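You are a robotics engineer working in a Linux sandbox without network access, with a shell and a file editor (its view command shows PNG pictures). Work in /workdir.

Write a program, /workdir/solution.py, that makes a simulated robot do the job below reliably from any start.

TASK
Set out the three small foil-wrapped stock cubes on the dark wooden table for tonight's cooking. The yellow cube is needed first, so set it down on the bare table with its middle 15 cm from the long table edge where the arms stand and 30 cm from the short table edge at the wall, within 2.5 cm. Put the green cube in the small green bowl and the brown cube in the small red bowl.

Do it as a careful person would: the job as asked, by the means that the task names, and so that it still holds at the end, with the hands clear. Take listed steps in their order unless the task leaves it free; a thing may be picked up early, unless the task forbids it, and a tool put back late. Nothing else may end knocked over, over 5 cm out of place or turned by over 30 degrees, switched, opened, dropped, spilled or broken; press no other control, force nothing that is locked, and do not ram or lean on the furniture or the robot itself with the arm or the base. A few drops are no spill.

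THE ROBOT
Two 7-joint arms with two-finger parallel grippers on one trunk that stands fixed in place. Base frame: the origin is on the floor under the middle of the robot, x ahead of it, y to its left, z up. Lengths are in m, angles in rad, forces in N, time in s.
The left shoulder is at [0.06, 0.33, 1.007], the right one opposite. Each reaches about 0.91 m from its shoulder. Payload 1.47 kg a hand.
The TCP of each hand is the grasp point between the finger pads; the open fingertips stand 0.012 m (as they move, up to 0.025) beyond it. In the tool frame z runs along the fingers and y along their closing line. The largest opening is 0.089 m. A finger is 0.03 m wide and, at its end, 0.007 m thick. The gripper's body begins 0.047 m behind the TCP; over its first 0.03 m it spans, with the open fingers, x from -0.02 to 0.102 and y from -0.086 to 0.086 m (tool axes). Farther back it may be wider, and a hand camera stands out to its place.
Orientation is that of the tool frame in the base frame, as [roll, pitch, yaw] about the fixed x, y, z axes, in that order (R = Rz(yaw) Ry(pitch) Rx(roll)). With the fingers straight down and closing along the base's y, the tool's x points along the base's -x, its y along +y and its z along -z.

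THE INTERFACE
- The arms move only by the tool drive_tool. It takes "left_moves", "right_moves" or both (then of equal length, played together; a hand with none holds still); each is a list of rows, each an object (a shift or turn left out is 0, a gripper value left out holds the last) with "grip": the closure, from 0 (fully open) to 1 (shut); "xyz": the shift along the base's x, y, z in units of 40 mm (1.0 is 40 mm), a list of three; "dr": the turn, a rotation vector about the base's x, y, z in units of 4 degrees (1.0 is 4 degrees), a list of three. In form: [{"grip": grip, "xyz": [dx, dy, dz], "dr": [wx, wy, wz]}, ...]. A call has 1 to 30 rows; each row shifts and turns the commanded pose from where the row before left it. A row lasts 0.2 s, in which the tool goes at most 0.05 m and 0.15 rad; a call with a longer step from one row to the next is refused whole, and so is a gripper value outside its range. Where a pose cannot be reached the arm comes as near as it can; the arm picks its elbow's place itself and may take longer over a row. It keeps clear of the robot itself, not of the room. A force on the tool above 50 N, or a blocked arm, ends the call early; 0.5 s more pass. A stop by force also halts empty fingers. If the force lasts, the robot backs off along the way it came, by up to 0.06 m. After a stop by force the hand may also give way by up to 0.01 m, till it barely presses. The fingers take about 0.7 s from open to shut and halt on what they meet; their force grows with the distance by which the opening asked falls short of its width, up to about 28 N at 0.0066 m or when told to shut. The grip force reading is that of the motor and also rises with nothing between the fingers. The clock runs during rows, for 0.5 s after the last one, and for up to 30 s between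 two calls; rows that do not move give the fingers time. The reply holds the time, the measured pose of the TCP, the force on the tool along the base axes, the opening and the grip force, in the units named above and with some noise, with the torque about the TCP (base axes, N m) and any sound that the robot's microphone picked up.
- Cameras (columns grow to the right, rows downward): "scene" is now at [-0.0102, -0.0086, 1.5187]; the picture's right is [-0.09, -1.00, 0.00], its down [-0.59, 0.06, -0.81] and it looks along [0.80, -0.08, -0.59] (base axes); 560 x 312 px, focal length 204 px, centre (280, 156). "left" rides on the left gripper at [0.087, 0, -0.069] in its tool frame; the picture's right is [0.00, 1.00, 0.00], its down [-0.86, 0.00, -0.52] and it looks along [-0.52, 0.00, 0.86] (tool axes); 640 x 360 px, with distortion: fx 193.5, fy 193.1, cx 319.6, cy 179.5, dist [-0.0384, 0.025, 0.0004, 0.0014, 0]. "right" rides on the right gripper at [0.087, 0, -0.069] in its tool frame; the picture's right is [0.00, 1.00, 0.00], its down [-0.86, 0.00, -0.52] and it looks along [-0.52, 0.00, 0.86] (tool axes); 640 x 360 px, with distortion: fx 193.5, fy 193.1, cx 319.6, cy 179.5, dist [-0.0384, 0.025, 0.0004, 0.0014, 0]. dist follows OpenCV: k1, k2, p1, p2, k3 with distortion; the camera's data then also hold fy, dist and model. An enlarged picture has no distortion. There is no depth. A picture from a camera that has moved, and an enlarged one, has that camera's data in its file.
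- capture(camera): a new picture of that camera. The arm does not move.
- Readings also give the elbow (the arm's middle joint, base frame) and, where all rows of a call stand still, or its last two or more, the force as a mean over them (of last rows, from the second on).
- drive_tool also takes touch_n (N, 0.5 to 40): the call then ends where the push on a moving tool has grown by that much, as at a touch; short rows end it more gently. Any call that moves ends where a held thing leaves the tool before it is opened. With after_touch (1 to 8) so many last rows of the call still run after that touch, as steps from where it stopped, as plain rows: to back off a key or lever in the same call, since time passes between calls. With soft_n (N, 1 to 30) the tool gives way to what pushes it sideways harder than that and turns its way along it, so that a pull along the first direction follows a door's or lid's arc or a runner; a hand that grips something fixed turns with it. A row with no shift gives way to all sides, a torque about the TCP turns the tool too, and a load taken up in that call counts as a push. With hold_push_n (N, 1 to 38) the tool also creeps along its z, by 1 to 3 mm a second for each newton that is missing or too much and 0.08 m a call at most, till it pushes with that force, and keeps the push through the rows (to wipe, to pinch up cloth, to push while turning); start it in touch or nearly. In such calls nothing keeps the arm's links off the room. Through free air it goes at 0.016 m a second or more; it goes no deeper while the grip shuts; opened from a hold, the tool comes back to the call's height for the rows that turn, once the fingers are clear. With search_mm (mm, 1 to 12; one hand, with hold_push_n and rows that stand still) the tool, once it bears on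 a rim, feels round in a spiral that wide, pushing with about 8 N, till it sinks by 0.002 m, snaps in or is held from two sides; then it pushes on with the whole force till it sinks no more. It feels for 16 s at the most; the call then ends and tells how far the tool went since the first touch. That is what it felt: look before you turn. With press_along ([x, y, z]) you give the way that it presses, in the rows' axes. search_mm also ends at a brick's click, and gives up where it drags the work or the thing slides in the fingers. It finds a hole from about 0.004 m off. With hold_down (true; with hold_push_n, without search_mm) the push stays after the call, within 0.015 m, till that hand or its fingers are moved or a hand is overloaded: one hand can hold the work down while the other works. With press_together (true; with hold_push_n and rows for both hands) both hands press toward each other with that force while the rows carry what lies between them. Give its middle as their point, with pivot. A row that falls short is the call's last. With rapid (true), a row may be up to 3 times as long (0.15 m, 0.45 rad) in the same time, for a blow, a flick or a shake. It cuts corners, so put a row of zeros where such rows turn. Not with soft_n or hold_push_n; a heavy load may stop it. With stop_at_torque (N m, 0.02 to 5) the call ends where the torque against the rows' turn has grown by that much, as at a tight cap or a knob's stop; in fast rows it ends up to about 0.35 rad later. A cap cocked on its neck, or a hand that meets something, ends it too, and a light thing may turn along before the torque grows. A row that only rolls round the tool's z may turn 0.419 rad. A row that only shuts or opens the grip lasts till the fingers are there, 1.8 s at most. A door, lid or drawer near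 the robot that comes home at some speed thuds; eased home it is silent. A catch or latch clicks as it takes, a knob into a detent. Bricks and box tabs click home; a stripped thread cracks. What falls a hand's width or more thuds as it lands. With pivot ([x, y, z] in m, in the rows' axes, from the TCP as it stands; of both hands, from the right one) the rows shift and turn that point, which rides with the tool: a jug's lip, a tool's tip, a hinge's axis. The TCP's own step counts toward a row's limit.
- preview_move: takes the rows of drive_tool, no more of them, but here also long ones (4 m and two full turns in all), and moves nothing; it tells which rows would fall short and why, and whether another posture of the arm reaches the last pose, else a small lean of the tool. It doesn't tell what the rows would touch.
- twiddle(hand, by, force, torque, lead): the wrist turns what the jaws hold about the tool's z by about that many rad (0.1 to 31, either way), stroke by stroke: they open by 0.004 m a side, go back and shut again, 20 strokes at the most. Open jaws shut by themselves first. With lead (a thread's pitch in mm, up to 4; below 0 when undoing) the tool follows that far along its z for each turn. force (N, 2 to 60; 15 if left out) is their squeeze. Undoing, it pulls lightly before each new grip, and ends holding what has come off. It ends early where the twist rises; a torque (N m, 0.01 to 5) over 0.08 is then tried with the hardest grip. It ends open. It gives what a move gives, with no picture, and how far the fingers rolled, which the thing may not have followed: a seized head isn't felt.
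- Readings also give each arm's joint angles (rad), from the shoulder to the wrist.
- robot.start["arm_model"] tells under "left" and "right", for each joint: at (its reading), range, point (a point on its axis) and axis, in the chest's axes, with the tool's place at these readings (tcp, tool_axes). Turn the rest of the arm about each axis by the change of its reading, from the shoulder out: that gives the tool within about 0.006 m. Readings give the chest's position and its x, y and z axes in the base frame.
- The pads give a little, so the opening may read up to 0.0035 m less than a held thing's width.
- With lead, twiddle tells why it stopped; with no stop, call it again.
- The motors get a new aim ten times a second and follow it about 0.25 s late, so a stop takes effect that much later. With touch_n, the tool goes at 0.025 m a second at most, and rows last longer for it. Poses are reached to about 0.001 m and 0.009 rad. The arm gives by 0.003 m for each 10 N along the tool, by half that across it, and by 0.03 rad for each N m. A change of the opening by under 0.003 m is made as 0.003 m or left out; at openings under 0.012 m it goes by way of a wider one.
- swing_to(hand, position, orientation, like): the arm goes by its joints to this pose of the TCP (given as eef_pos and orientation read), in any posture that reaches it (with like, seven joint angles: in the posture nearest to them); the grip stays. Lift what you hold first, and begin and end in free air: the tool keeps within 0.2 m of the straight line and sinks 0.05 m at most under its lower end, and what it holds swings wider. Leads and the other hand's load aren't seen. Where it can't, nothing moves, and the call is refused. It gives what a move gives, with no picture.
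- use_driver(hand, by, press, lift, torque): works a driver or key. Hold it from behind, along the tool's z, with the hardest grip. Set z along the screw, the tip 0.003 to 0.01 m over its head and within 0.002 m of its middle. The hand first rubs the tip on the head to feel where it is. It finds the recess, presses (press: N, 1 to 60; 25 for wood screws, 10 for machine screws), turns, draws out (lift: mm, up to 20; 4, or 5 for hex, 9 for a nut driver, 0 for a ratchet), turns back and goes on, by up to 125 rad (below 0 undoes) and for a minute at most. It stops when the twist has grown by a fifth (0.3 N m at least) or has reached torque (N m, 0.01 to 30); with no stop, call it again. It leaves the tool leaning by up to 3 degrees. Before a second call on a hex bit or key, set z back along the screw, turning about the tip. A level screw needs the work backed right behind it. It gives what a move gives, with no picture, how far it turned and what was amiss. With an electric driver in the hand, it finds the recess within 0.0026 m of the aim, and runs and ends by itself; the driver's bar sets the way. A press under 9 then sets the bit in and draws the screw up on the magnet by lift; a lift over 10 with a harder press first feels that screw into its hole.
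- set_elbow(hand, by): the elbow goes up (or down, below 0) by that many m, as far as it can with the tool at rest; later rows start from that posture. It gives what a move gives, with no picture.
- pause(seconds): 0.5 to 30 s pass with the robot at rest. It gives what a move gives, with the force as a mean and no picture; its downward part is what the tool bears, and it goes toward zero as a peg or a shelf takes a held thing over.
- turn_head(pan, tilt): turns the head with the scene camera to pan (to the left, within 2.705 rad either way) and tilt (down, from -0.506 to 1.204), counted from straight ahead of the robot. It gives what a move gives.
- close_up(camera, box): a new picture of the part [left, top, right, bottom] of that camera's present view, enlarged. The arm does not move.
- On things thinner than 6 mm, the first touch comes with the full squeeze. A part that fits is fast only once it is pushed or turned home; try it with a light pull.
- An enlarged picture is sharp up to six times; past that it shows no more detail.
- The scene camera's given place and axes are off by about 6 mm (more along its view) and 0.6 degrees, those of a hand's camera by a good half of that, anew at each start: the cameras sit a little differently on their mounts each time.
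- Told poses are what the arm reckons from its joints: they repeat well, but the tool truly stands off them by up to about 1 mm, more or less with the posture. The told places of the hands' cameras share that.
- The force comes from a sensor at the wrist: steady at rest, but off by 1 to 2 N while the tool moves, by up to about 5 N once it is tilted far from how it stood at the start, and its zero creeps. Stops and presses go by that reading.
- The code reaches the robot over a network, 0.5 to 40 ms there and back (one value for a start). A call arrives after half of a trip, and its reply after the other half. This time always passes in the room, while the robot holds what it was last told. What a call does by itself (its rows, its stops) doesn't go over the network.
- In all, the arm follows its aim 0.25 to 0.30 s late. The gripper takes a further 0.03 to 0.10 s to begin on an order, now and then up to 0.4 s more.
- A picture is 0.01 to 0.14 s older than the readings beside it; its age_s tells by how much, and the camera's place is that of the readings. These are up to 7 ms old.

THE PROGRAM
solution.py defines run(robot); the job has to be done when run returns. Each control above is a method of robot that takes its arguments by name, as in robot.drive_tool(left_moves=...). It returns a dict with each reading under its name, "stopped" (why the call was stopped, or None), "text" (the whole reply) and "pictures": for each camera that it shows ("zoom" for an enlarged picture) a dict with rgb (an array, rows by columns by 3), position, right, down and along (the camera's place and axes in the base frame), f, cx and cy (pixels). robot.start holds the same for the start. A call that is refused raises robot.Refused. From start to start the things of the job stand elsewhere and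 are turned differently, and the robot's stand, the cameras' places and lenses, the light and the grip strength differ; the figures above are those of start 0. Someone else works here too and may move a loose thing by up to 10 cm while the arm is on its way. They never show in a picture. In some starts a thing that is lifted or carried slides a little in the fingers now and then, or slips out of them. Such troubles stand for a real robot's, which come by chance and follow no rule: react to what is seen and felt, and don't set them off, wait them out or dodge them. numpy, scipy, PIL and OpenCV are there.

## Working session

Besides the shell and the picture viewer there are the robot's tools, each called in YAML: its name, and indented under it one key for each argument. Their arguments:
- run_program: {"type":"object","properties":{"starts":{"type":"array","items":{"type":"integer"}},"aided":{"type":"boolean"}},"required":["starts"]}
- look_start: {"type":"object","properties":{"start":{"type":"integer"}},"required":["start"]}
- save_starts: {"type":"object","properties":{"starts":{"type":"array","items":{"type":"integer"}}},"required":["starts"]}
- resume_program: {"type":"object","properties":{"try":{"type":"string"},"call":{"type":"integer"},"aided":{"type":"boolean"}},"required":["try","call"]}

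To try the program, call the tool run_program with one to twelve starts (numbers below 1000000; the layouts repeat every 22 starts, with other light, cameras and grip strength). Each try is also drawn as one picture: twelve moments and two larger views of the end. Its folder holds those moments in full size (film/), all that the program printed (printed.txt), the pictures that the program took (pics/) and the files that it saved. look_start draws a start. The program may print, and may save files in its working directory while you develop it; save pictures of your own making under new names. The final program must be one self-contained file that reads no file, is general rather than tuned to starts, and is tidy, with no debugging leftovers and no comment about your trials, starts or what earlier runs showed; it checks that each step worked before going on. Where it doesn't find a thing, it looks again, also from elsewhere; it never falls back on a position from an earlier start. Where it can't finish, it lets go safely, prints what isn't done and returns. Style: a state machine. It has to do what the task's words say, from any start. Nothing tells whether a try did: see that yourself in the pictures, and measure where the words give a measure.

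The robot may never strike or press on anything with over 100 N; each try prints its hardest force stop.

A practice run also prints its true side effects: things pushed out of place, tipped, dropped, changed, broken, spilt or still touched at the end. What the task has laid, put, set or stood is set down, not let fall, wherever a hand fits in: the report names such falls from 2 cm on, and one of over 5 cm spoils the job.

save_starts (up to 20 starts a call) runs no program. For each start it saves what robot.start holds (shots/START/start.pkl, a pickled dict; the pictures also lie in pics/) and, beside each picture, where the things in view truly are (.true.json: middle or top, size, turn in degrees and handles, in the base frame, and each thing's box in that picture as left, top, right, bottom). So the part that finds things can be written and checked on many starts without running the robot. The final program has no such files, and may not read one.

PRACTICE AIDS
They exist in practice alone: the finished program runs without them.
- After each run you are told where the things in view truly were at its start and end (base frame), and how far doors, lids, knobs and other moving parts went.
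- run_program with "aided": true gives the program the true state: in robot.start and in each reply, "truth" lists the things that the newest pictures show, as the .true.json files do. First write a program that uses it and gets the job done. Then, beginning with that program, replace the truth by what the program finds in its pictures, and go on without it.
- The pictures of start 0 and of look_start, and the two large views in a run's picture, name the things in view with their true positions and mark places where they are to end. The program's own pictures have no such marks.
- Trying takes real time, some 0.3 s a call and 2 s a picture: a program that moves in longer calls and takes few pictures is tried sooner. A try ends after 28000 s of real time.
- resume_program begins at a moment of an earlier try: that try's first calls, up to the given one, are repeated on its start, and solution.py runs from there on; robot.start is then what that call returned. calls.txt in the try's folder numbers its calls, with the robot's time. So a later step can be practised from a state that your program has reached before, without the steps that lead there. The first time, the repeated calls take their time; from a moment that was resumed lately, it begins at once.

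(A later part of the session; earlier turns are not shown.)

```bash
cd /workdir && cat mk.sh && cat dev_shim.py && wc -l parts/* && cat parts/1_head.py
```

```text
cat parts/[0-9]_*.py > sol.py
if [ "$1" = dev ]; then cat sol.py dev_shim.py > solution.py; fi
if [ "$1" = final ]; then cp sol.py solution.py; fi


# ---- development shim
import pickle as _pickle, time as _time
_LOG = []; _TXT = []
class _Spy:
    def __init__(s, robot):
        s._r = robot; s.start = robot.start; s.Refused = robot.Refused; s.t = 0; s.n = 0; s.truth = None
    def __getattr__(s, name):
        f = getattr(s._r, name)
        def call(**kw):
            s.n += 1
            try: o = f(**kw)
            except s.Refused as e:
                _TXT.append(f'  #{s.n} {name} REFUSED {e}'); raise
            s.t = o.get('time', s.t)
            if name == 'drive_tool':
                h = 'left' if 'left_moves' in kw else 'right'; rows = kw[h + '_moves']
                _TXT.append(f"  #{s.n} t={s.t} {h[0]} n={len(rows)} g={[round(r['grip'],2) for r in rows if 'grip' in r]} {'T' if 'touch_n' in kw else ''} {o[h+'_eef_pos']} {np.degrees(o[h+'_orientation']).round()} w={o[h+'_gripper_width']} F={o[h+'_ft_force']} el={o[h+'_elbow'][1]:.2f} {(o['stopped'] or '')[:90]} {[k+':'+str(v) for k,v in o.items() if 'sound' in k or 'heard' in k] or ''}")
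            elif name == 'set_elbow':
                _TXT.append(f"  #{s.n} ELBOW {o['right_elbow']}")
            elif name == 'preview_move':
                if 'every row' not in o['text']: _TXT.append(f'  #{s.n} preview ' + o['text'][:200])
            elif name in ('capture', 'close_up'):
                s.truth = (o.get('truth') or []) + ((s.truth or []) if name == 'close_up' else []); _TXT.append(f'  #{s.n} {name} {kw}')
            return o
        return call
def _spy_looks(job):
    def wrap(meth):
        orig = getattr(World, meth)
        def f(w, views, *a, **k):
            t0 = _time.process_time(); r = orig(w, views, *a, **k)
            T = job.robot.truth
            out = []
            for n, th in w.things.items():
                if r is None or n in r:
                    c = [t for t in (T or []) if 'centre' in t and t['name'][:4] == {'yellow cube': 'chic', 'green cube': 'vege', 'brown cube': 'beef'}.get(n, 'prep')]
                    e = min([norm(th.xy - t['centre'][:2]) for t in c], default=np.nan)
                    out.append(f"{n[0]}{n.split()[1][0]} {th.xy.round(3)} s={th.score:.2f}" + (f" h={th.size[2]*1000:.0f}" if th.size else '') + ('' if np.isnan(e) else f" e={e*1000:.0f}"))
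            _TXT.append(f'    {meth} {_time.process_time()-t0:.1f}s: ' + '; '.join(out))
            _LOG.append(dict(meth=meth, n=job.robot.n, pics=[v.camera for v in (views if isinstance(views, list) else [views])], args=(a, k), truth=T, table=(w.table.top, w.table.corner, w.table.turn),
                             readings={kk: vv for kk, vv in job.arm.readings.items() if kk.startswith(job.arm.side)}, side=job.arm.side, holding=job.arm.holding, name=job.name))
            return r
        setattr(World, meth, f)
    wrap('look_near'); wrap('look_over')
def run(robot):
    spy = _Spy(robot); job = Job(spy); _spy_looks(job)
    for st in State:
        if st is not State.DONE:
            def g(f=getattr(job, st.name.lower()), st=st):
                _TXT.append(f'{st.name} {job.name} {job.arm.side} {job.stopover}')
                try: return f()
                except Setback as e:
                    _TXT.append(f'  SETBACK {e}'); raise
                finally:
                    if st is State.MEASURE_TABLE: _TXT.append(f'    {job.world.table}')
                    if st in (State.APPROACH, State.CARRY) and job.option: _TXT.append(f'    option {job.option.pose.tip.round(3)} yaw {np.degrees(job.option.pose.yaw):.0f} lean {np.degrees(job.option.pose.lean):.0f} open {job.option.opening:.3f} cost {job.option.cost:.2f}')
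            setattr(job, st.name.lower(), g)
    try: job.run()
    finally:
        open('trace.txt', 'w').write('\n'.join(_TXT) + '\n'); _pickle.dump(_LOG, open('looks.pkl', 'wb'))
  192 parts/1_head.py
  307 parts/2_vision.py
  115 parts/3_arm.py
  204 parts/4_plan.py
  357 parts/5_job.py
 1175 total
"""Set out three stock cubes: yellow on a measured spot, green and brown in their bowls.

The robot first measures the table: its height by touch, its edges with a hand camera.
The scene camera then finds the cubes and bowls, and a hand camera fixes each of them
from close by just before the hand goes down. Every step is checked by the fingers, the
force sensor or a picture, and a step that failed is planned anew.

Lengths are in m and angles in rad, in the base frame unless noted.
"""
from dataclasses import dataclass, replace
from enum import Enum, auto
from functools import lru_cache
from itertools import combinations, product

import cv2
import numpy as np
from scipy.spatial import cKDTree
from scipy.spatial.transform import Rotation

# The job, in its order: each cube and where it goes.
SPOT = "spot"
GOALS = {"yellow cube": SPOT, "green cube": "green bowl", "brown cube": "red bowl"}
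SPOT_FROM_FRONT, SPOT_FROM_WALL = 0.15, 0.30
SPOT_TOLERANCE = 0.014      # of the 0.025 allowed; the rest is kept for measuring errors

# The things.
CUBE_STANCES = ((0.028, 0.022, 0.014), (0.028, 0.014, 0.022), (0.022, 0.014, 0.028))
LABEL = (0.025, 0.012)      # the white label on a cube's top
CUBE_HUES = {"brown cube": (20, 60), "yellow cube": (60, 108), "green cube": (108, 170)}
BOWLS = ("green bowl", "red bowl")
BOWL_WALL = np.array([(0.021, 0.000), (0.031, 0.012), (0.039, 0.026), (0.044, 0.041)])
RIM_RADIUS, RIM_HEIGHT = BOWL_WALL[-1]
BOWL_FLOOR = 0.006
IN_BOWL = 0.033             # a cube whose middle is this near a bowl's is inside it
EDGE_ROUNDING = 0.004       # the table's outline is seen this far under its top
WORK_DEPTH, WORK_LENGTH = 0.44, 1.12    # the part of the table that the arms can work on

# How well a picture has to match a thing for it to count as seen, or as sure.
CUBE_SCORE, BOWL_SCORE, SURE_SCORE = 0.17, 0.40, 0.52

# The robot.
SIDES = {"left": 1, "right": -1}
FULL_OPENING = 0.089
FINGER_TIP = 0.025          # from the TCP to the tips of nearly shut fingers
FINGER_HALF_WIDTH = 0.015
ARM_SPAN = 0.636            # from the shoulder to the wrist, a little short of straight
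WRIST_BEHIND, WRIST_ASIDE = 0.247, 0.076    # the wrist's place from the TCP
WRIST_TURN = np.radians(166)                # either way from the arm's heading
LEANS = np.radians([0, 10, 17, 24, 30, -12, -22, -32])
UP = np.array([0.0, 0.0, 1.0])
STILL = {"xyz": [0, 0, 0], "dr": [0, 0, 0]}

# How the hands move.
TRAVEL_HEIGHT = 0.062       # of the fingertips over the table: clear of the bowls
LANE_DEPTH = 0.15           # hands travel within this of the front edge, where nothing is tall
CLUTTER_HEIGHT = 0.14       # assumed for things that are no part of the job
GRASP_HEIGHT = 0.003        # of the fingertips over what a cube stands on
LOOK_OPENING = 0.07
TOUCH_FORCE = 3.0
ATTEMPTS = 7                # at each cube
SETBACKS = 24               # in the whole job


class Setback(Exception):
    """A step did not work out and has to be planned anew."""


def norm(vectors):
    return np.linalg.norm(vectors, axis=-1)


def direction(angle):
    return np.stack([np.cos(angle), np.sin(angle)], axis=-1)


def turned_axes(angle):
    """The level x and y axes turned by the angle, as rows."""
    return direction(angle + np.array([0.0, np.pi / 2]))


def at_height(xy, z):
    xy = np.asarray(xy)
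    return np.concatenate([xy, np.broadcast_to(z, xy.shape[:-1])[..., None]], axis=-1)


def grid(*axes):
    return np.stack(np.meshgrid(*axes, indexing="ij"), axis=-1)


def ramp(values, low, high):
    return np.clip((values - low) / (high - low), 0.0, 1.0)


def nearest_turn(angle, near, period=2 * np.pi):
    """The angle, give or take whole periods, that lies nearest to another."""
    return angle + period * np.round((near - angle) / period)


@dataclass
class Table:
    """The table's top, with its corner between the front edge and the edge at the wall."""
    top: float
    corner: np.ndarray
    turn: float

    @property
    def axes(self):
        """Rows: away from the front edge, away from the wall's edge."""
        return turned_axes(self.turn)

    def point(self, from_edges):
        return self.corner + np.asarray(from_edges) @ self.axes

    def from_edges(self, xy):
        return (np.asarray(xy)[..., :2] - self.corner) @ self.axes.T


@dataclass
class Thing:
    """A cube or bowl as last seen."""
    xy: np.ndarray
    base: float                 # the height that it stands on
    score: float
    yaw: float = 0.0            # of a cube's longer level side
    size: tuple = ()            # a cube's length, width and height as it lies
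    seen_close: bool = False


@dataclass(frozen=True)
class Pose:
    """Where a hand is. Its tip is the point midway between the ends of its fingers."""
    tip: np.ndarray
    yaw: float                  # the way that its camera side faces, whole turns included
    lean: float = 0.0           # of the fingers from straight down, away from the camera side

    @property
    def rotation(self):
        return Rotation.from_euler("ZXY", [self.yaw, np.pi, -self.lean])

    @property
    def tcp(self):
        return self.tip - self.rotation.apply(FINGER_TIP * UP)

    def at(self, z):
        """The same pose with the fingers' lowest corner at that height."""
        return replace(self, tip=at_height(self.tip[:2], z + corner_drop(self.lean)))

    def raised(self, by):
        return replace(self, tip=self.tip + by * UP)

    def toward(self, other, share):
        return Pose(self.tip + share * (other.tip - self.tip),
                    self.yaw + share * (other.yaw - self.yaw),
                    self.lean + share * (other.lean - self.lean))

    def turn_to(self, other):
        return np.hypot(other.yaw - self.yaw, other.lean - self.lean)


def corner_drop(lean):
    """How far a leaning finger's corner lies under the tip."""
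    return FINGER_HALF_WIDTH * abs(np.sin(lean))


def hand_parts(opening):
    """The hand as convex parts in the tool frame, each a near and a far cross-section."""
    def section(xs, ys, z):
        return np.array([(x, y, z) for x in xs for y in ys])

    gap, across = opening / 2, (-FINGER_HALF_WIDTH, FINGER_HALF_WIDTH)
    parts = {"body": (section((-0.025, 0.025), (-0.05, 0.05), -0.047),
                      section((-0.045, 0.045), (-0.05, 0.05), -0.140)),
             "camera": (section((0.06, 0.102), (-0.02, 0.02), -0.047),
                        section((0.06, 0.102), (-0.02, 0.02), -0.090))}
    for name, side in SIDES.items():
        parts[name + " finger"] = (
            section(across, side * np.array([gap, gap + 0.007]), FINGER_TIP),
            section(across, side * np.array([gap, gap + 0.014]), -0.012))
        parts[name + " knuckle"] = (
            section(across, side * np.array([gap, gap + 0.021]), -0.012),
            section(across, side * np.array([0.012, gap + 0.045]), -0.062))
    return parts


@lru_cache
def hand_points(opening):
    """Points all over the hand, in the tool frame."""
    points = []
    for (near, far), share in product(hand_parts(opening).values(), np.linspace(0, 1, 4)):
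        corners = near + share * (far - near)
        points += [corners, (corners + corners[[2, 3, 0, 1]]) / 2]
    return np.unique(np.vstack(points), axis=0)
```

```bash
cd /workdir && cat parts/2_vision.py
```

```text
# ---------------------------------------------------------------------------- seeing

class View:
    """One picture and its camera. What is hidden or out of the picture reads as NaN."""

    def __init__(self, picture, hidden_parts=()):
        self.camera = picture
        self.position = np.asarray(picture["position"], float)
        self.axes = np.array([picture[key] for key in ("right", "down", "along")], float)
        self.rgb = cv2.GaussianBlur(np.asarray(picture["rgb"], np.float32), (0, 0), 0.7)
        hidden = np.zeros(self.rgb.shape[:2], np.uint8)
        for points in hidden_parts:
            pixels = np.clip(self.project(points), -2000, 2000).astype(np.int32)
            cv2.fillConvexPoly(hidden, cv2.convexHull(pixels), 1)
        self.rgb[cv2.dilate(hidden, np.ones((11, 11), np.uint8)) > 0] = np.nan
        self.tone = np.log(self.rgb + 12)     # differences of it don't depend on the light

    def project(self, points):
        local = ((points - self.position) @ self.axes.T).astype(np.float32)
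        depth = np.maximum(local[..., 2], 1e-3)
        x, y = np.clip(local[..., 0] / depth, -3, 3), np.clip(local[..., 1] / depth, -3, 3)
        camera = self.camera
        if camera.get("dist") is not None:
            k1, k2, p1, p2, k3 = map(float, camera["dist"])
            r2 = x * x + y * y
            radial = 1 + r2 * (k1 + r2 * (k2 + r2 * k3))
            x, y = (x * radial + 2 * p1 * x * y + p2 * (r2 + 2 * x * x),
                    y * radial + 2 * p2 * x * y + p1 * (r2 + 2 * y * y))
        return np.stack([camera["cx"] + camera["f"] * x,
                         camera["cy"] + camera.get("fy", camera["f"]) * y], axis=-1)

    def slant(self, thing):
        """The tangent of the angle from straight down at which a thing is seen."""
        return norm(thing.xy - self.position[:2]) / (self.position[2] - thing.base)

    def along_ray(self, point, z):
        """The place at height z that looks the same as the point."""
        ray = point - self.position
        return self.position[:2] + ray[:2] * (z - self.position[2]) / ray[2]

    def sample(self, image, points):
        pixels = self.project(points).astype(np.float32)
        rows = pixels.reshape(len(pixels), -1, 2)
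        values = cv2.remap(image, rows, None, cv2.INTER_LINEAR, borderValue=(np.nan,) * 3)
        return values.reshape(pixels.shape[:-1] + image.shape[2:])


def mean_of_seen(values, axis=-1, least=0.5):
    """The mean of the values that aren't NaN; it fades where too few of them are."""
    seen = np.sum(~np.isnan(values), axis=axis)
    return np.nansum(values, axis=axis) / np.maximum(seen, least * values.shape[axis])


def contrast(tone, other):
    """From 0 for the same colour toward 1 for a clear edge."""
    difference = norm(tone - other)
    return difference / (difference + 0.3)


def peaks(image, count, apart):
    """The indices of the highest positive local maxima, highest first."""
    highest = cv2.dilate(image, np.ones((2 * apart + 1,) * 2, np.uint8))
    rows, columns = np.nonzero((image >= highest) & (image > 0))
    order = np.argsort(-image[rows, columns])[:count]
    return list(zip(rows[order], columns[order]))


def climb(score, start, steps, rounds=3):
    """Maximise a score of rows of parameters on ever finer grids around the start."""
    offsets = grid(*[np.arange(-2, 3)] * len(start)).reshape(-1, len(start))
    best, steps = np.asarray(start, float), np.asarray(steps, float)
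    for _ in range(rounds):
        trials = best + offsets * steps
        scores = score(trials)
        best, steps = trials[np.argmax(scores)], steps / 2
    return best, float(np.max(scores))


def guess_table_height(views):
    """The height of the level plane on which the pictures agree best."""
    cells = grid(np.arange(0.42, 0.90, 0.004), np.arange(-0.6, 0.4, 0.004))

    def steps_in_tone(view, z):
        grey = cv2.blur(view.sample(view.tone, at_height(cells, z)).mean(-1), (3, 3))
        return np.tanh(3 * (grey[:, 3:] - grey[:, :-3]))

    def correlation(one, other):
        both = ~np.isnan(one + other)
        one, other = one[both], other[both]
        return one @ other / np.sqrt((one @ one + 20) * (other @ other + 20))

    def agreement(z):
        steps = [steps_in_tone(view, z) for view in views]
        return sum(correlation(*pair) for pair in combinations(steps, 2))

    return float(max(np.arange(0.70, 1.08, 0.005), key=agreement))


def find_edge(view, top, origin, outward, span, reach):
    """A point on the dark table's edge and the angle of its outward normal, or None.

    The edge is sought over the span along it, and within reach of the origin across it.
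    """
    along = np.linspace(*span, 80)

    def either_side(image, lines, apart):
        normal, tangent = direction(lines[:, 1:]), direction(lines[:, 1:] + np.pi / 2)
        points = origin + lines[:, :1, None] * normal + along[:, None] * tangent
        return (view.sample(image, at_height(points + side * normal, top - EDGE_ROUNDING)).mean(-1)
                for side in (apart, -apart))

    def steepness(lines):
        outer, inner = either_side(view.rgb, lines, 0.0015)
        return mean_of_seen(outer - inner)

    lines = grid(np.arange(-reach, reach, 0.003), outward + np.radians(np.arange(-9, 10)))
    lines = lines.reshape(-1, 2)
    outer, inner = either_side(view.tone, lines, 0.006)
    brighter_outside = mean_of_seen(np.tanh(2 * (outer - inner)))
    if brighter_outside.max() < 0.3:
        return None
    (offset, angle), _ = climb(steepness, lines[np.argmax(brighter_outside)], (0.003, 0.015), 5)
    return origin + offset * direction(angle), angle


def find_table(view, top, near, reach):
    """The table whose front corner at the wall lies within reach of a point, or None."""
    front = find_edge(view, top, near + (0.0, reach), np.pi, (-0.22, -0.02), reach)
    if front is None:
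        return None
    table = Table(top, front[0], front[1] - np.pi)
    origin = table.point((0.0, table.from_edges(near)[1]))
    side = find_edge(view, top, origin, front[1] + np.pi / 2, (0.02, 0.22), reach)
    if side is None or abs(side[1] - front[1] - np.pi / 2) > np.radians(5):
        return None
    normals = direction(np.array([front[1], side[1]]))
    offsets = np.sum(normals * [front[0], side[0]], axis=1)
    return replace(table, corner=np.linalg.solve(normals, offsets))


def search_cells(table, step, near):
    """A grid over the working part of the table, or over as much of it as is near a point."""
    low, high = np.array([0.004, 0.004]), np.array([WORK_DEPTH, WORK_LENGTH])
    if near is not None:
        middle = np.clip(table.from_edges(near), low, high)
        low, high = np.maximum(low, middle - 0.19), np.minimum(high, middle + 0.19)
    return table.point(grid(*(np.arange(a, b, step) for a, b in zip(low, high))))


def bowl_colours(view, name):
    """How much each pixel has that bowl's colour, and how much some other strong one."""
    red, green, blue = np.moveaxis(view.tone, -1, 0)
    if name == "green bowl":
        own = ramp(green - red, 0.02, 0.14)
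    else:
        own = ramp(red - 2 * green + blue, 0.25, 0.45)
    return own, (1 - own) * ramp(green - blue, 0.35, 0.55)


def find_bowl(view, table, name, near=None):
    """The best match of that bowl's rim and outline, or None."""
    (colour, foreign), rim_z = bowl_colours(view, name), table.top + RIM_HEIGHT
    radial = direction(np.linspace(0, 2 * np.pi, 48, endpoint=False))

    def match(centres):
        def ring(radius, height):
            return at_height(centres[:, None] + radius * radial, table.top + height)

        toward_camera = view.position[:2] - centres.mean(0)
        slope = radial @ toward_camera / (view.position[2] - rim_z)
        outmost = np.argmax(BOWL_WALL[:, 0] - slope[:, None] * BOWL_WALL[:, 1], axis=1)
        radius, height = BOWL_WALL[outmost, :1], BOWL_WALL[outmost, 1]
        outline = ring(radius - 0.003, height)
        within = view.sample(colour, ring(RIM_RADIUS - 0.005, RIM_HEIGHT))
        beyond = view.sample(colour, ring(radius + 0.005, height))
        edge = contrast(view.sample(view.tone, outline),
                        view.sample(view.tone, ring(radius + 0.003, height)))
        fit = (0.25 + 0.75 * within) * (1 - 0.75 * beyond) * edge
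        stray = view.sample(foreign, ring(radius - 0.008, height))
        return mean_of_seen(fit - stray, least=0.65)

    cells = search_cells(table, 0.004, near)
    filled = cv2.blur(np.nan_to_num(view.sample(colour, at_height(cells, rim_z))), (17, 17))
    offsets = grid(*[np.arange(-0.036, 0.037, 0.003)] * 2).reshape(-1, 2)
    found = []
    for index in peaks(filled - 0.2, count=4, apart=6):
        trials = cells[index] + offsets
        xy, score = climb(match, trials[np.argmax(match(trials))], (0.001, 0.001), rounds=2)
        found.append(Thing(xy, table.top, score))
    best = max(found, key=lambda bowl: bowl.score, default=None)
    return best if best is not None and best.score > BOWL_SCORE else None


def cube_match(view, poses, base, size, labelled, slack):
    """How well the picture's edges follow a cube's, for each row of x, y and yaw."""
    normals = direction(poses[:, 2:] + np.arange(4) * np.pi / 2)[:, :, None]
    tangents = normals[..., ::-1] * (-1, 1)

    def outline(sides, z, paler_inside=False):
        half = np.tile(sides, 2)[:, None, None] / 2
        along = np.roll(half, 1) * np.array([-0.75, -0.25, 0.25, 0.75])[:, None]
        points = poses[:, None, None, :2] + half * normals + along * tangents
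        inner, outer = (view.sample(view.tone, at_height(points + side * normals, z))
                        for side in (-slack, slack))
        if paler_inside:
            inner = np.maximum(inner, outer)
        strength = contrast(inner.mean(2), outer.mean(2)) + contrast(inner, outer).min(2)
        return np.nan_to_num(strength / 2 - 0.3) * np.roll(half, 1).ravel() / 0.05

    toward_camera = (view.position[:2] - poses[:, None, :2]) / (view.position[2] - base)
    face_shown = ramp(np.sum(normals[:, :, 0] * toward_camera, -1) * size[2], 0.002, 0.006)
    upper, lower = outline(size[:2], base + size[2]), outline(size[:2], base)
    either = 0.7 * np.maximum(upper, lower) + 0.45 * np.minimum(upper, lower)
    edges = upper + face_shown * (either - upper)
    if labelled:
        edges = edges + outline(LABEL, base + size[2], paler_inside=True)
    return edges.sum(1)


def fit_cube(view, point, base, size, labelled):
    """The pose in which a cube of that stance best explains the picture around a point."""
    def match(poses, slack=0.0014):
        return cube_match(view, poses, base, size, labelled, slack)

    x, y = view.along_ray(point, base + 0.8 * size[2])
    shifts = np.arange(-0.010, 0.0101, 0.002)
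    trials = grid(x + shifts, y + shifts, np.radians(np.arange(0, 180, 12))).reshape(-1, 3)
    starts = trials[np.argsort(-match(trials, slack=0.0022))[:4]]
    pose, score = max((climb(match, start, (0.0008, 0.0008, 0.07), 2) for start in starts),
                      key=lambda fit: fit[1])
    return Thing(pose[:2], base, score, pose[2], size)


def read_wrapper(view, cube, labelled):
    """Which cube has the colours on that top (or None), and how blotchy its wrapper is."""
    offsets = grid(*[np.linspace(-0.4, 0.4, 9)] * 2) * cube.size[:2]
    points = cube.xy + offsets @ turned_axes(cube.yaw)
    tones = view.sample(view.tone, at_height(points, cube.base + cube.size[2]))
    if np.isnan(tones).any():
        return None, 0.0
    wrapper = (tones[:, [0, -1]] if labelled else tones).reshape(-1, 3)
    red, green, blue = usual = np.median(wrapper, axis=0)
    label_shows = np.percentile(tones[1:-1, 3:6, 2], 70) > blue + 0.25
    if label_shows != labelled or np.hypot(green - blue, red - green) < 0.22:
        return None, 0.0
    hue = np.degrees(np.arctan2(green - blue, red - green))
    name = next((name for name, (low, high) in CUBE_HUES.items() if low <= hue < high), None)
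    return name, float(np.percentile(norm(wrapper - usual), 80))


def cube_candidates(view, table, near):
    """Points where something small is brighter, or less blue, than what lies around it."""
    points = at_height(search_cells(table, 0.002, near), table.top + 0.012)
    tone = view.sample(view.tone, points)
    seen = ~np.isnan(tone[..., 0])
    if not seen.any():
        return []
    standing_out = np.zeros(seen.shape, np.float32)
    for trait, weight in ((tone[..., 1] - tone[..., 2] + 1, 3.0), (tone[..., 1] - 2, 1.0)):
        levels = np.clip(60 * np.where(seen, trait, np.nanmedian(trait)), 0, 255).astype(np.uint8)
        above = cv2.subtract(levels, cv2.medianBlur(levels, 29)) / 60
        standing_out += np.tanh(weight * above) * seen
    standing_out = cv2.GaussianBlur(standing_out, (0, 0), 3.0, borderType=cv2.BORDER_CONSTANT)
    return [points[index] for index in peaks(standing_out - 0.2, count=14, apart=6)]


def find_cubes(view, table, bowls, near=None):
    """The cubes in the picture by name, on the table or in one of the bowls."""
    candidates = []
    for point in cube_candidates(view, table, near):
        inside = view.along_ray(point, table.top + 0.018)
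        in_bowl = any(norm(inside - bowl.xy) < IN_BOWL for bowl in bowls)
        candidates.append((point, table.top + BOWL_FLOOR * in_bowl))
    for bowl, offset in product(bowls, 0.011 * direction(np.arange(4) * np.pi / 2)):
        point = at_height(bowl.xy + offset, table.top + 0.018)
        if not np.isnan(view.sample(view.tone, point[None])).any():
            candidates.append((point, table.top + BOWL_FLOOR))

    looks = [(CUBE_STANCES[0], True)] + [(size, False) for size in CUBE_STANCES]
    cubes = {}
    for point, base in candidates:
        for size, labelled in looks:
            cube = fit_cube(view, point, base, size, labelled)
            name, blotchiness = read_wrapper(view, cube, labelled)
            cube.score -= max(0.0, blotchiness - 0.12)
            if name and cube.score > (cubes[name].score if name in cubes else CUBE_SCORE):
                cubes[name] = cube
            if name and cube.score > SURE_SCORE:
                break
    return cubes


def find_clutter(view, table, things=()):
    """The points of the table that show neither bare wood nor one of these things."""
    cells = search_cells(table, 0.005, None)
    tone = view.sample(view.tone, at_height(cells, table.top))
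    if np.isnan(tone).all():
        return np.empty((0, 2))
    off_wood = tone - np.nanmedian(tone, axis=(0, 1))
    covered = (norm(np.diff(off_wood)) > 0.2) | (off_wood.mean(-1) > 0.55)
    covered = cv2.morphologyEx(covered.astype(np.uint8), cv2.MORPH_OPEN, np.ones((3, 3))) > 0
    for thing, share in product(things, (0.0, 0.5, 1.0)):
        radius, height = (0.027, thing.size[2]) if thing.size else (0.06, RIM_HEIGHT)
        hides = view.along_ray(at_height(thing.xy, thing.base + share * height), table.top)
        covered &= norm(cells - hides) > radius
    return cells[covered]
```

```bash
cd /workdir && cat parts/3_arm.py parts/4_plan.py
```

```text
# ---------------------------------------------------------------------------- moving

class Arm:
    """One arm with its hand and hand camera."""

    def __init__(self, robot, side):
        self.robot, self.side = robot, side
        self.readings = robot.start
        self.shoulder = np.array(robot.start["chest position"]) + (0.06, 0.33 * SIDES[side], 0)
        self.yaw = self.heading(self.read("eef_pos"))
        self.yaw = self.pose.yaw
        self.parked = False
        self.gripping = False
        self.elbow_limit = -np.inf      # the least y for the elbow

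    def read(self, name):
        return np.asarray(self.readings[f"{self.side}_{name}"], float)

    @property
    def rotation(self):
        return Rotation.from_euler("xyz", self.read("orientation"))

    @property
    def pose(self):
        (x, y, z), _, fingers = self.rotation.as_matrix().T
        return Pose(self.read("eef_pos") + FINGER_TIP * fingers,
                    nearest_turn(np.arctan2(y, x), self.yaw), -np.arcsin(z))

    @property
    def opening(self):
        return float(self.read("gripper_width"))

    @property
    def holding(self):
        return self.gripping and 0.009 < self.opening < 0.034

    def heading(self, point):
        return np.arctan2(point[1] - self.shoulder[1], point[0] - self.shoulder[0])

    def pose_at(self, tip, yaw, lean=0.0):
        """That pose, with the wrist turned the way that its joint allows."""
        return Pose(np.asarray(tip), nearest_turn(yaw, self.heading(tip)), lean)

    def slack(self, pose):
        """How much reach is left over at a pose; below 0 where the arm can't get to it."""
        if abs(pose.yaw - self.heading(pose.tip)) > WRIST_TURN:
            return -1.0
        fingers = pose.rotation.apply(UP)
        to_wrist = pose.tip - (FINGER_TIP + WRIST_BEHIND) * fingers - self.shoulder
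        along = to_wrist @ fingers
        return ARM_SPAN - np.hypot(along, norm(to_wrist - along * fingers) - WRIST_ASIDE)

    def rows(self, waypoints, step, turn=0.12):
        """Rows for drive_tool that lead through the waypoints in steps of at most that."""
        rows, last = [], self.pose
        tcp, rotation = self.read("eef_pos"), self.rotation
        for goal in waypoints:
            length = max(norm(goal.tcp - last.tcp) / step, last.turn_to(goal) / turn)
            count = int(length) + 1
            for index in range(1, count + 1):
                pose = last.toward(goal, index / count)
                spin = (pose.rotation * rotation.inv()).as_rotvec(degrees=True)
                rows.append({"xyz": ((pose.tcp - tcp) / 0.04).tolist(), "dr": (spin / 4).tolist()})
                tcp, rotation = pose.tcp, pose.rotation
            last = goal
        return rows

    def can_follow(self, waypoints):
        rows = self.rows(waypoints, step=0.15, turn=0.6)
        reply = self.robot.preview_move(**{f"{self.side}_moves": rows})
        return "every row is in reach" in reply["text"]

    def drive(self, rows, **stops):
        """Play up to 30 rows that make under half a turn. Returns why they stopped, or None."""
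        self.readings = self.robot.drive_tool(**{f"{self.side}_moves": rows}, **stops)
        self.yaw = self.pose.yaw
        return self.readings["stopped"]

    def move(self, *waypoints, opening=None):
        """Go through free air, more gently with a cube in the hand, and mind the elbow."""
        rows = self.rows(waypoints, step=0.028 if self.gripping else 0.042) + [STILL]
        if opening is not None:
            rows[0] = {**rows[0], "grip": 1 - opening / FULL_OPENING}
        self.parked = False
        for part in np.array_split(np.array(rows), len(rows) // 17 + 1):
            stopped = self.drive(list(part))
            if self.read("elbow")[1] < self.elbow_limit:
                self.readings = self.robot.set_elbow(hand=self.side, by=0.2)
            if stopped:
                raise Setback(stopped)
        if norm(self.pose.tip - waypoints[-1].tip) > 0.015:
            raise Setback(f"the {self.side} arm fell short")

    def feel_down(self, goal, step=0.005):
        """Go slowly to a pose, or till the hand touches something. Returns whether it did."""
        return bool(self.drive(self.rows([goal], step)[:30], touch_n=TOUCH_FORCE))

    def open(self, opening):
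        self.gripping = False
        self.drive([{**STILL, "grip": max(0.0, 1 - opening / FULL_OPENING)}])

    def grip(self):
        self.gripping = True
        self.drive([{**STILL, "grip": 1.0}])

    def view(self, picture=None):
        """A picture of the hand camera, less the hand and what it holds."""
        picture = picture or self.robot.capture(camera=self.side)["pictures"][self.side]
        parts = [np.vstack(part) for name, part in hand_parts(self.opening).items()
                 if name != "camera"]
        if self.holding:
            parts.append(grid((-0.017, 0.017), (-0.015, 0.015), (0.0, 0.031)).reshape(-1, 3))
        return View(picture, [self.rotation.apply(part) + self.read("eef_pos") for part in parts])


# ---------------------------------------------------------------------------- planning

@dataclass
class Option:
    """A way to put the hand at a cube or at its place."""
    pose: Pose
    opening: float
    cost: float


class World:
    """What is known of the table and of what stands on it."""

    def __init__(self, table, clutter):
        self.table = table
        self.things = {}
        self.failed_poses = []
        self.set_clutter(clutter)

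    def set_clutter(self, points):
        self.clutter = cKDTree(np.vstack(points))

    def bowls(self):
        return [self.things[name] for name in BOWLS if name in self.things]

    def goal_of(self, name):
        """Where a cube is to go; None while that isn't known."""
        if GOALS[name] == SPOT:
            return self.table.point((SPOT_FROM_FRONT, SPOT_FROM_WALL))
        return self.things[GOALS[name]].xy if GOALS[name] in self.things else None

    def is_set_out(self, name):
        cube, goal = self.things.get(name), self.goal_of(name)
        if cube is None or goal is None:
            return False
        if GOALS[name] == SPOT:
            return cube.seen_close and norm(cube.xy - goal) < SPOT_TOLERANCE
        return norm(cube.xy - goal) < IN_BOWL

    def look_near(self, view, point, wanted):
        """Take in a hand camera's picture. Returns the names of the things that it shows.

        A faint match counts only for the things that are wanted.
        """
        shown = set()

        def note(name, thing):
            if thing and view.slant(thing) < 1.7 and (name in wanted or thing.score > SURE_SCORE):
                self.things[name] = replace(thing, seen_close=view.slant(thing) < 1.3)
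                shown.add(name)

        for name in BOWLS:
            note(name, find_bowl(view, self.table, name, point))
        for name, cube in find_cubes(view, self.table, self.bowls(), point).items():
            note(name, cube)
        return shown

    def look_over(self, views):
        """Take in the scene camera's pictures of the whole table.

        What still stands where it was seen from close by keeps that truer place.
        """
        found = {}

        def note(name, thing):
            if thing and (name not in found or thing.score > found[name].score):
                found[name] = thing

        for view, name in product(views, BOWLS):
            note(name, find_bowl(view, self.table, name))
        bowls = list(found.values())
        for view in views:
            for name, cube in find_cubes(view, self.table, bowls).items():
                note(name, cube)
        self.set_clutter([find_clutter(view, self.table, found.values()) for view in views])

        close = {name: thing for name, thing in self.things.items() if thing.seen_close}
        errors = [found[name].xy - close[name].xy for name in close if name in found]
        errors = [error for error in errors if norm(error) < 0.035]
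        bias = np.median(errors, axis=0) if errors else np.zeros(2)
        self.things = {name: replace(thing, xy=thing.xy - bias) for name, thing in found.items()}
        for name, thing in close.items():
            if name in found and norm(self.things[name].xy - thing.xy) < 0.012:
                self.things[name] = thing
        for name, cube in close.items():
            behind_a_rim = any(norm(cube.xy - bowl.xy) < IN_BOWL for bowl in self.bowls())
            if name in GOALS and name not in found and behind_a_rim:
                self.things[name] = cube

    def heights(self, points, margin, without):
        """How high the known things stand over the table within a margin of the points."""
        heights = np.where(self.table.from_edges(points)[:, 1] < margin - 0.06, 1.0, 0.0)
        for name, thing in self.things.items():
            offsets = points[:, :2] - thing.xy
            if name in BOWLS:
                radius = norm(offsets)
                wall = np.maximum(BOWL_FLOOR, np.interp(radius + margin + 0.002, *BOWL_WALL.T))
                heights = np.maximum(heights, wall * (radius < RIM_RADIUS + margin))
            elif name != without:
                beside = np.abs(offsets @ turned_axes(thing.yaw).T) - np.array(thing.size[:2]) / 2
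                top = thing.base + thing.size[2] - self.table.top
                heights = np.maximum(heights, (top + margin) * (beside.max(1) < margin))
        return heights

    def risk(self, pose, opening, name):
        """How likely a hand that comes down to that pose is to meet more than that cube."""
        points = pose.rotation.apply(hand_points(round(opening, 3))) + pose.tcp
        over_table = points[:, 2] - self.table.top
        risk = 0.0
        for margin, weight in ((0.001, 5.0), (0.006, 2.0), (0.014, 1.0)):
            overlap = np.max(self.heights(points, margin, name) - over_table)
            risk += weight * np.sqrt(ramp(overlap, 0.0, 0.03))
        apart = self.clutter.query(points[over_table < CLUTTER_HEIGHT, :2])[0]
        nearness = 1 - ramp(apart, 0.0, 0.03)
        return risk + nearness.max() + 6 * nearness.mean()

    def above(self, pose):
        return pose.at(self.table.top + TRAVEL_HEIGHT)

    def route(self, start, goal):
        """Waypoints to a pose that clear the cubes and bowls and keep to the front lane."""
        start = max(start, self.above(start), key=lambda pose: pose.tip[2])
        waypoints = [start]
        if norm(goal.tip - start.tip) > 0.12 or start.turn_to(goal) > 1.0:
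            for pose in (start, goal):
                depth, along = self.table.from_edges(pose.tip)
                if depth > LANE_DEPTH + 0.02:
                    in_lane = self.table.point((LANE_DEPTH, along))
                    waypoints.append(replace(pose, tip=at_height(in_lane, pose.tip[2])))
        return waypoints + [goal]

    def rank(self, arm, options, name):
        """The options that are in the arm's reach, with all their costs, the best first."""
        ranked, now = [], arm.pose
        for option in options:
            pose = option.pose
            slack = arm.slack(self.above(pose))
            if slack < 0:
                continue
            failures = sum(norm(pose.tip - failed.tip) < 0.015 and pose.turn_to(failed) < 0.3
                           for failed in self.failed_poses)
            cost = (option.cost + self.risk(pose, option.opening, name) + 2 * failures
                    + 7 * pose.lean ** 2 + 1.5 * (pose.lean < 0) + 1 - ramp(slack, 0.0, 0.025)
                    + 0.25 * abs(pose.yaw - now.yaw))
            ranked.append(replace(option, cost=cost))
        return sorted(ranked, key=lambda option: option.cost)

    def grasps(self, arm, name):
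        """Ways to take a cube by two of its upright faces."""
        cube, options = self.things[name], []
        spares, shifts = {0.024: 0.0, 0.014: 0.8, 0.007: 2.0}, {0.0: 0.0, -0.008: 1.0, 0.008: 1.0}
        for quarter, lean, spare, shift in product(range(4), LEANS, spares, shifts):
            yaw, across_length = cube.yaw + quarter * np.pi / 2, quarter % 2
            xy = cube.xy + (shift - FINGER_HALF_WIDTH * np.sin(lean)) * direction(yaw)
            pose = arm.pose_at(at_height(xy, 0.0), yaw, lean).at(cube.base + GRASP_HEIGHT)
            cost = spares[spare] + shifts[shift] + 0.5 * across_length * (GOALS[name] != SPOT)
            options.append(Option(pose, cube.size[1 - across_length] + spare, cost))
        return self.rank(arm, options, name)

    def placings(self, arm, name, hold, xy):
        """Ways to stand a held cube at a place."""
        in_bowl = any(norm(xy - bowl.xy) < IN_BOWL for bowl in self.bowls())
        base, options = self.table.top + BOWL_FLOOR * in_bowl, []
        for yaw, lean in product(np.radians(np.arange(0, 360, 15)), LEANS):
            pose = arm.pose_at(at_height(xy, 0.0), yaw, lean)
            tip = at_height(xy, 0.0) - pose.rotation.apply(hold.offset)
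            pose = replace(pose, tip=tip).at(base + GRASP_HEIGHT)
            options.append(Option(pose, hold.width + 0.005, 3 * abs(lean - hold.lean)))
        return self.rank(arm, options, name)

    def bowl_near(self, place):
        """Whether a bowl leaves no room for the fingers at a place on the table."""
        return any(norm(bowl.xy - place) < RIM_RADIUS + 0.008 for bowl in self.bowls())

    def bare_place(self, near, arms, name=None, away_from=None):
        """A clear place on the table that these arms reach, as near a point as may be."""
        places = self.table.point(grid(np.arange(0.06, LANE_DEPTH + 0.01, 0.015),
                                       np.arange(0.08, WORK_LENGTH, 0.015)).reshape(-1, 2))
        room = self.clutter.query(places)[0]
        for other, thing in self.things.items():
            if other != name:
                radius = RIM_RADIUS if other in BOWLS else 0.02
                room = np.minimum(room, norm(places - thing.xy) - radius)
        if away_from is not None:
            room = np.minimum(room, norm(places - away_from))
        cost = norm(places - near) + 10 * np.maximum(0.065 - room, 0)
        for arm in arms:
            cost += 10 * np.maximum(norm(places - arm.shoulder[:2]) - 0.64, 0)
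        return places[np.argmin(cost)]


@dataclass
class Hold:
    """How a cube sits in the fingers."""
    offset: np.ndarray          # of its middle from the tip, in the tool frame
    width: float
    lean: float                 # the hand's lean at which it is level

    @classmethod
    def of(cls, cube, pose, width):
        middle = at_height(cube.xy, cube.base + cube.size[2] / 2)
        return cls(pose.rotation.inv().apply(middle - pose.tip) * (1, 0, 1), width, pose.lean)
```

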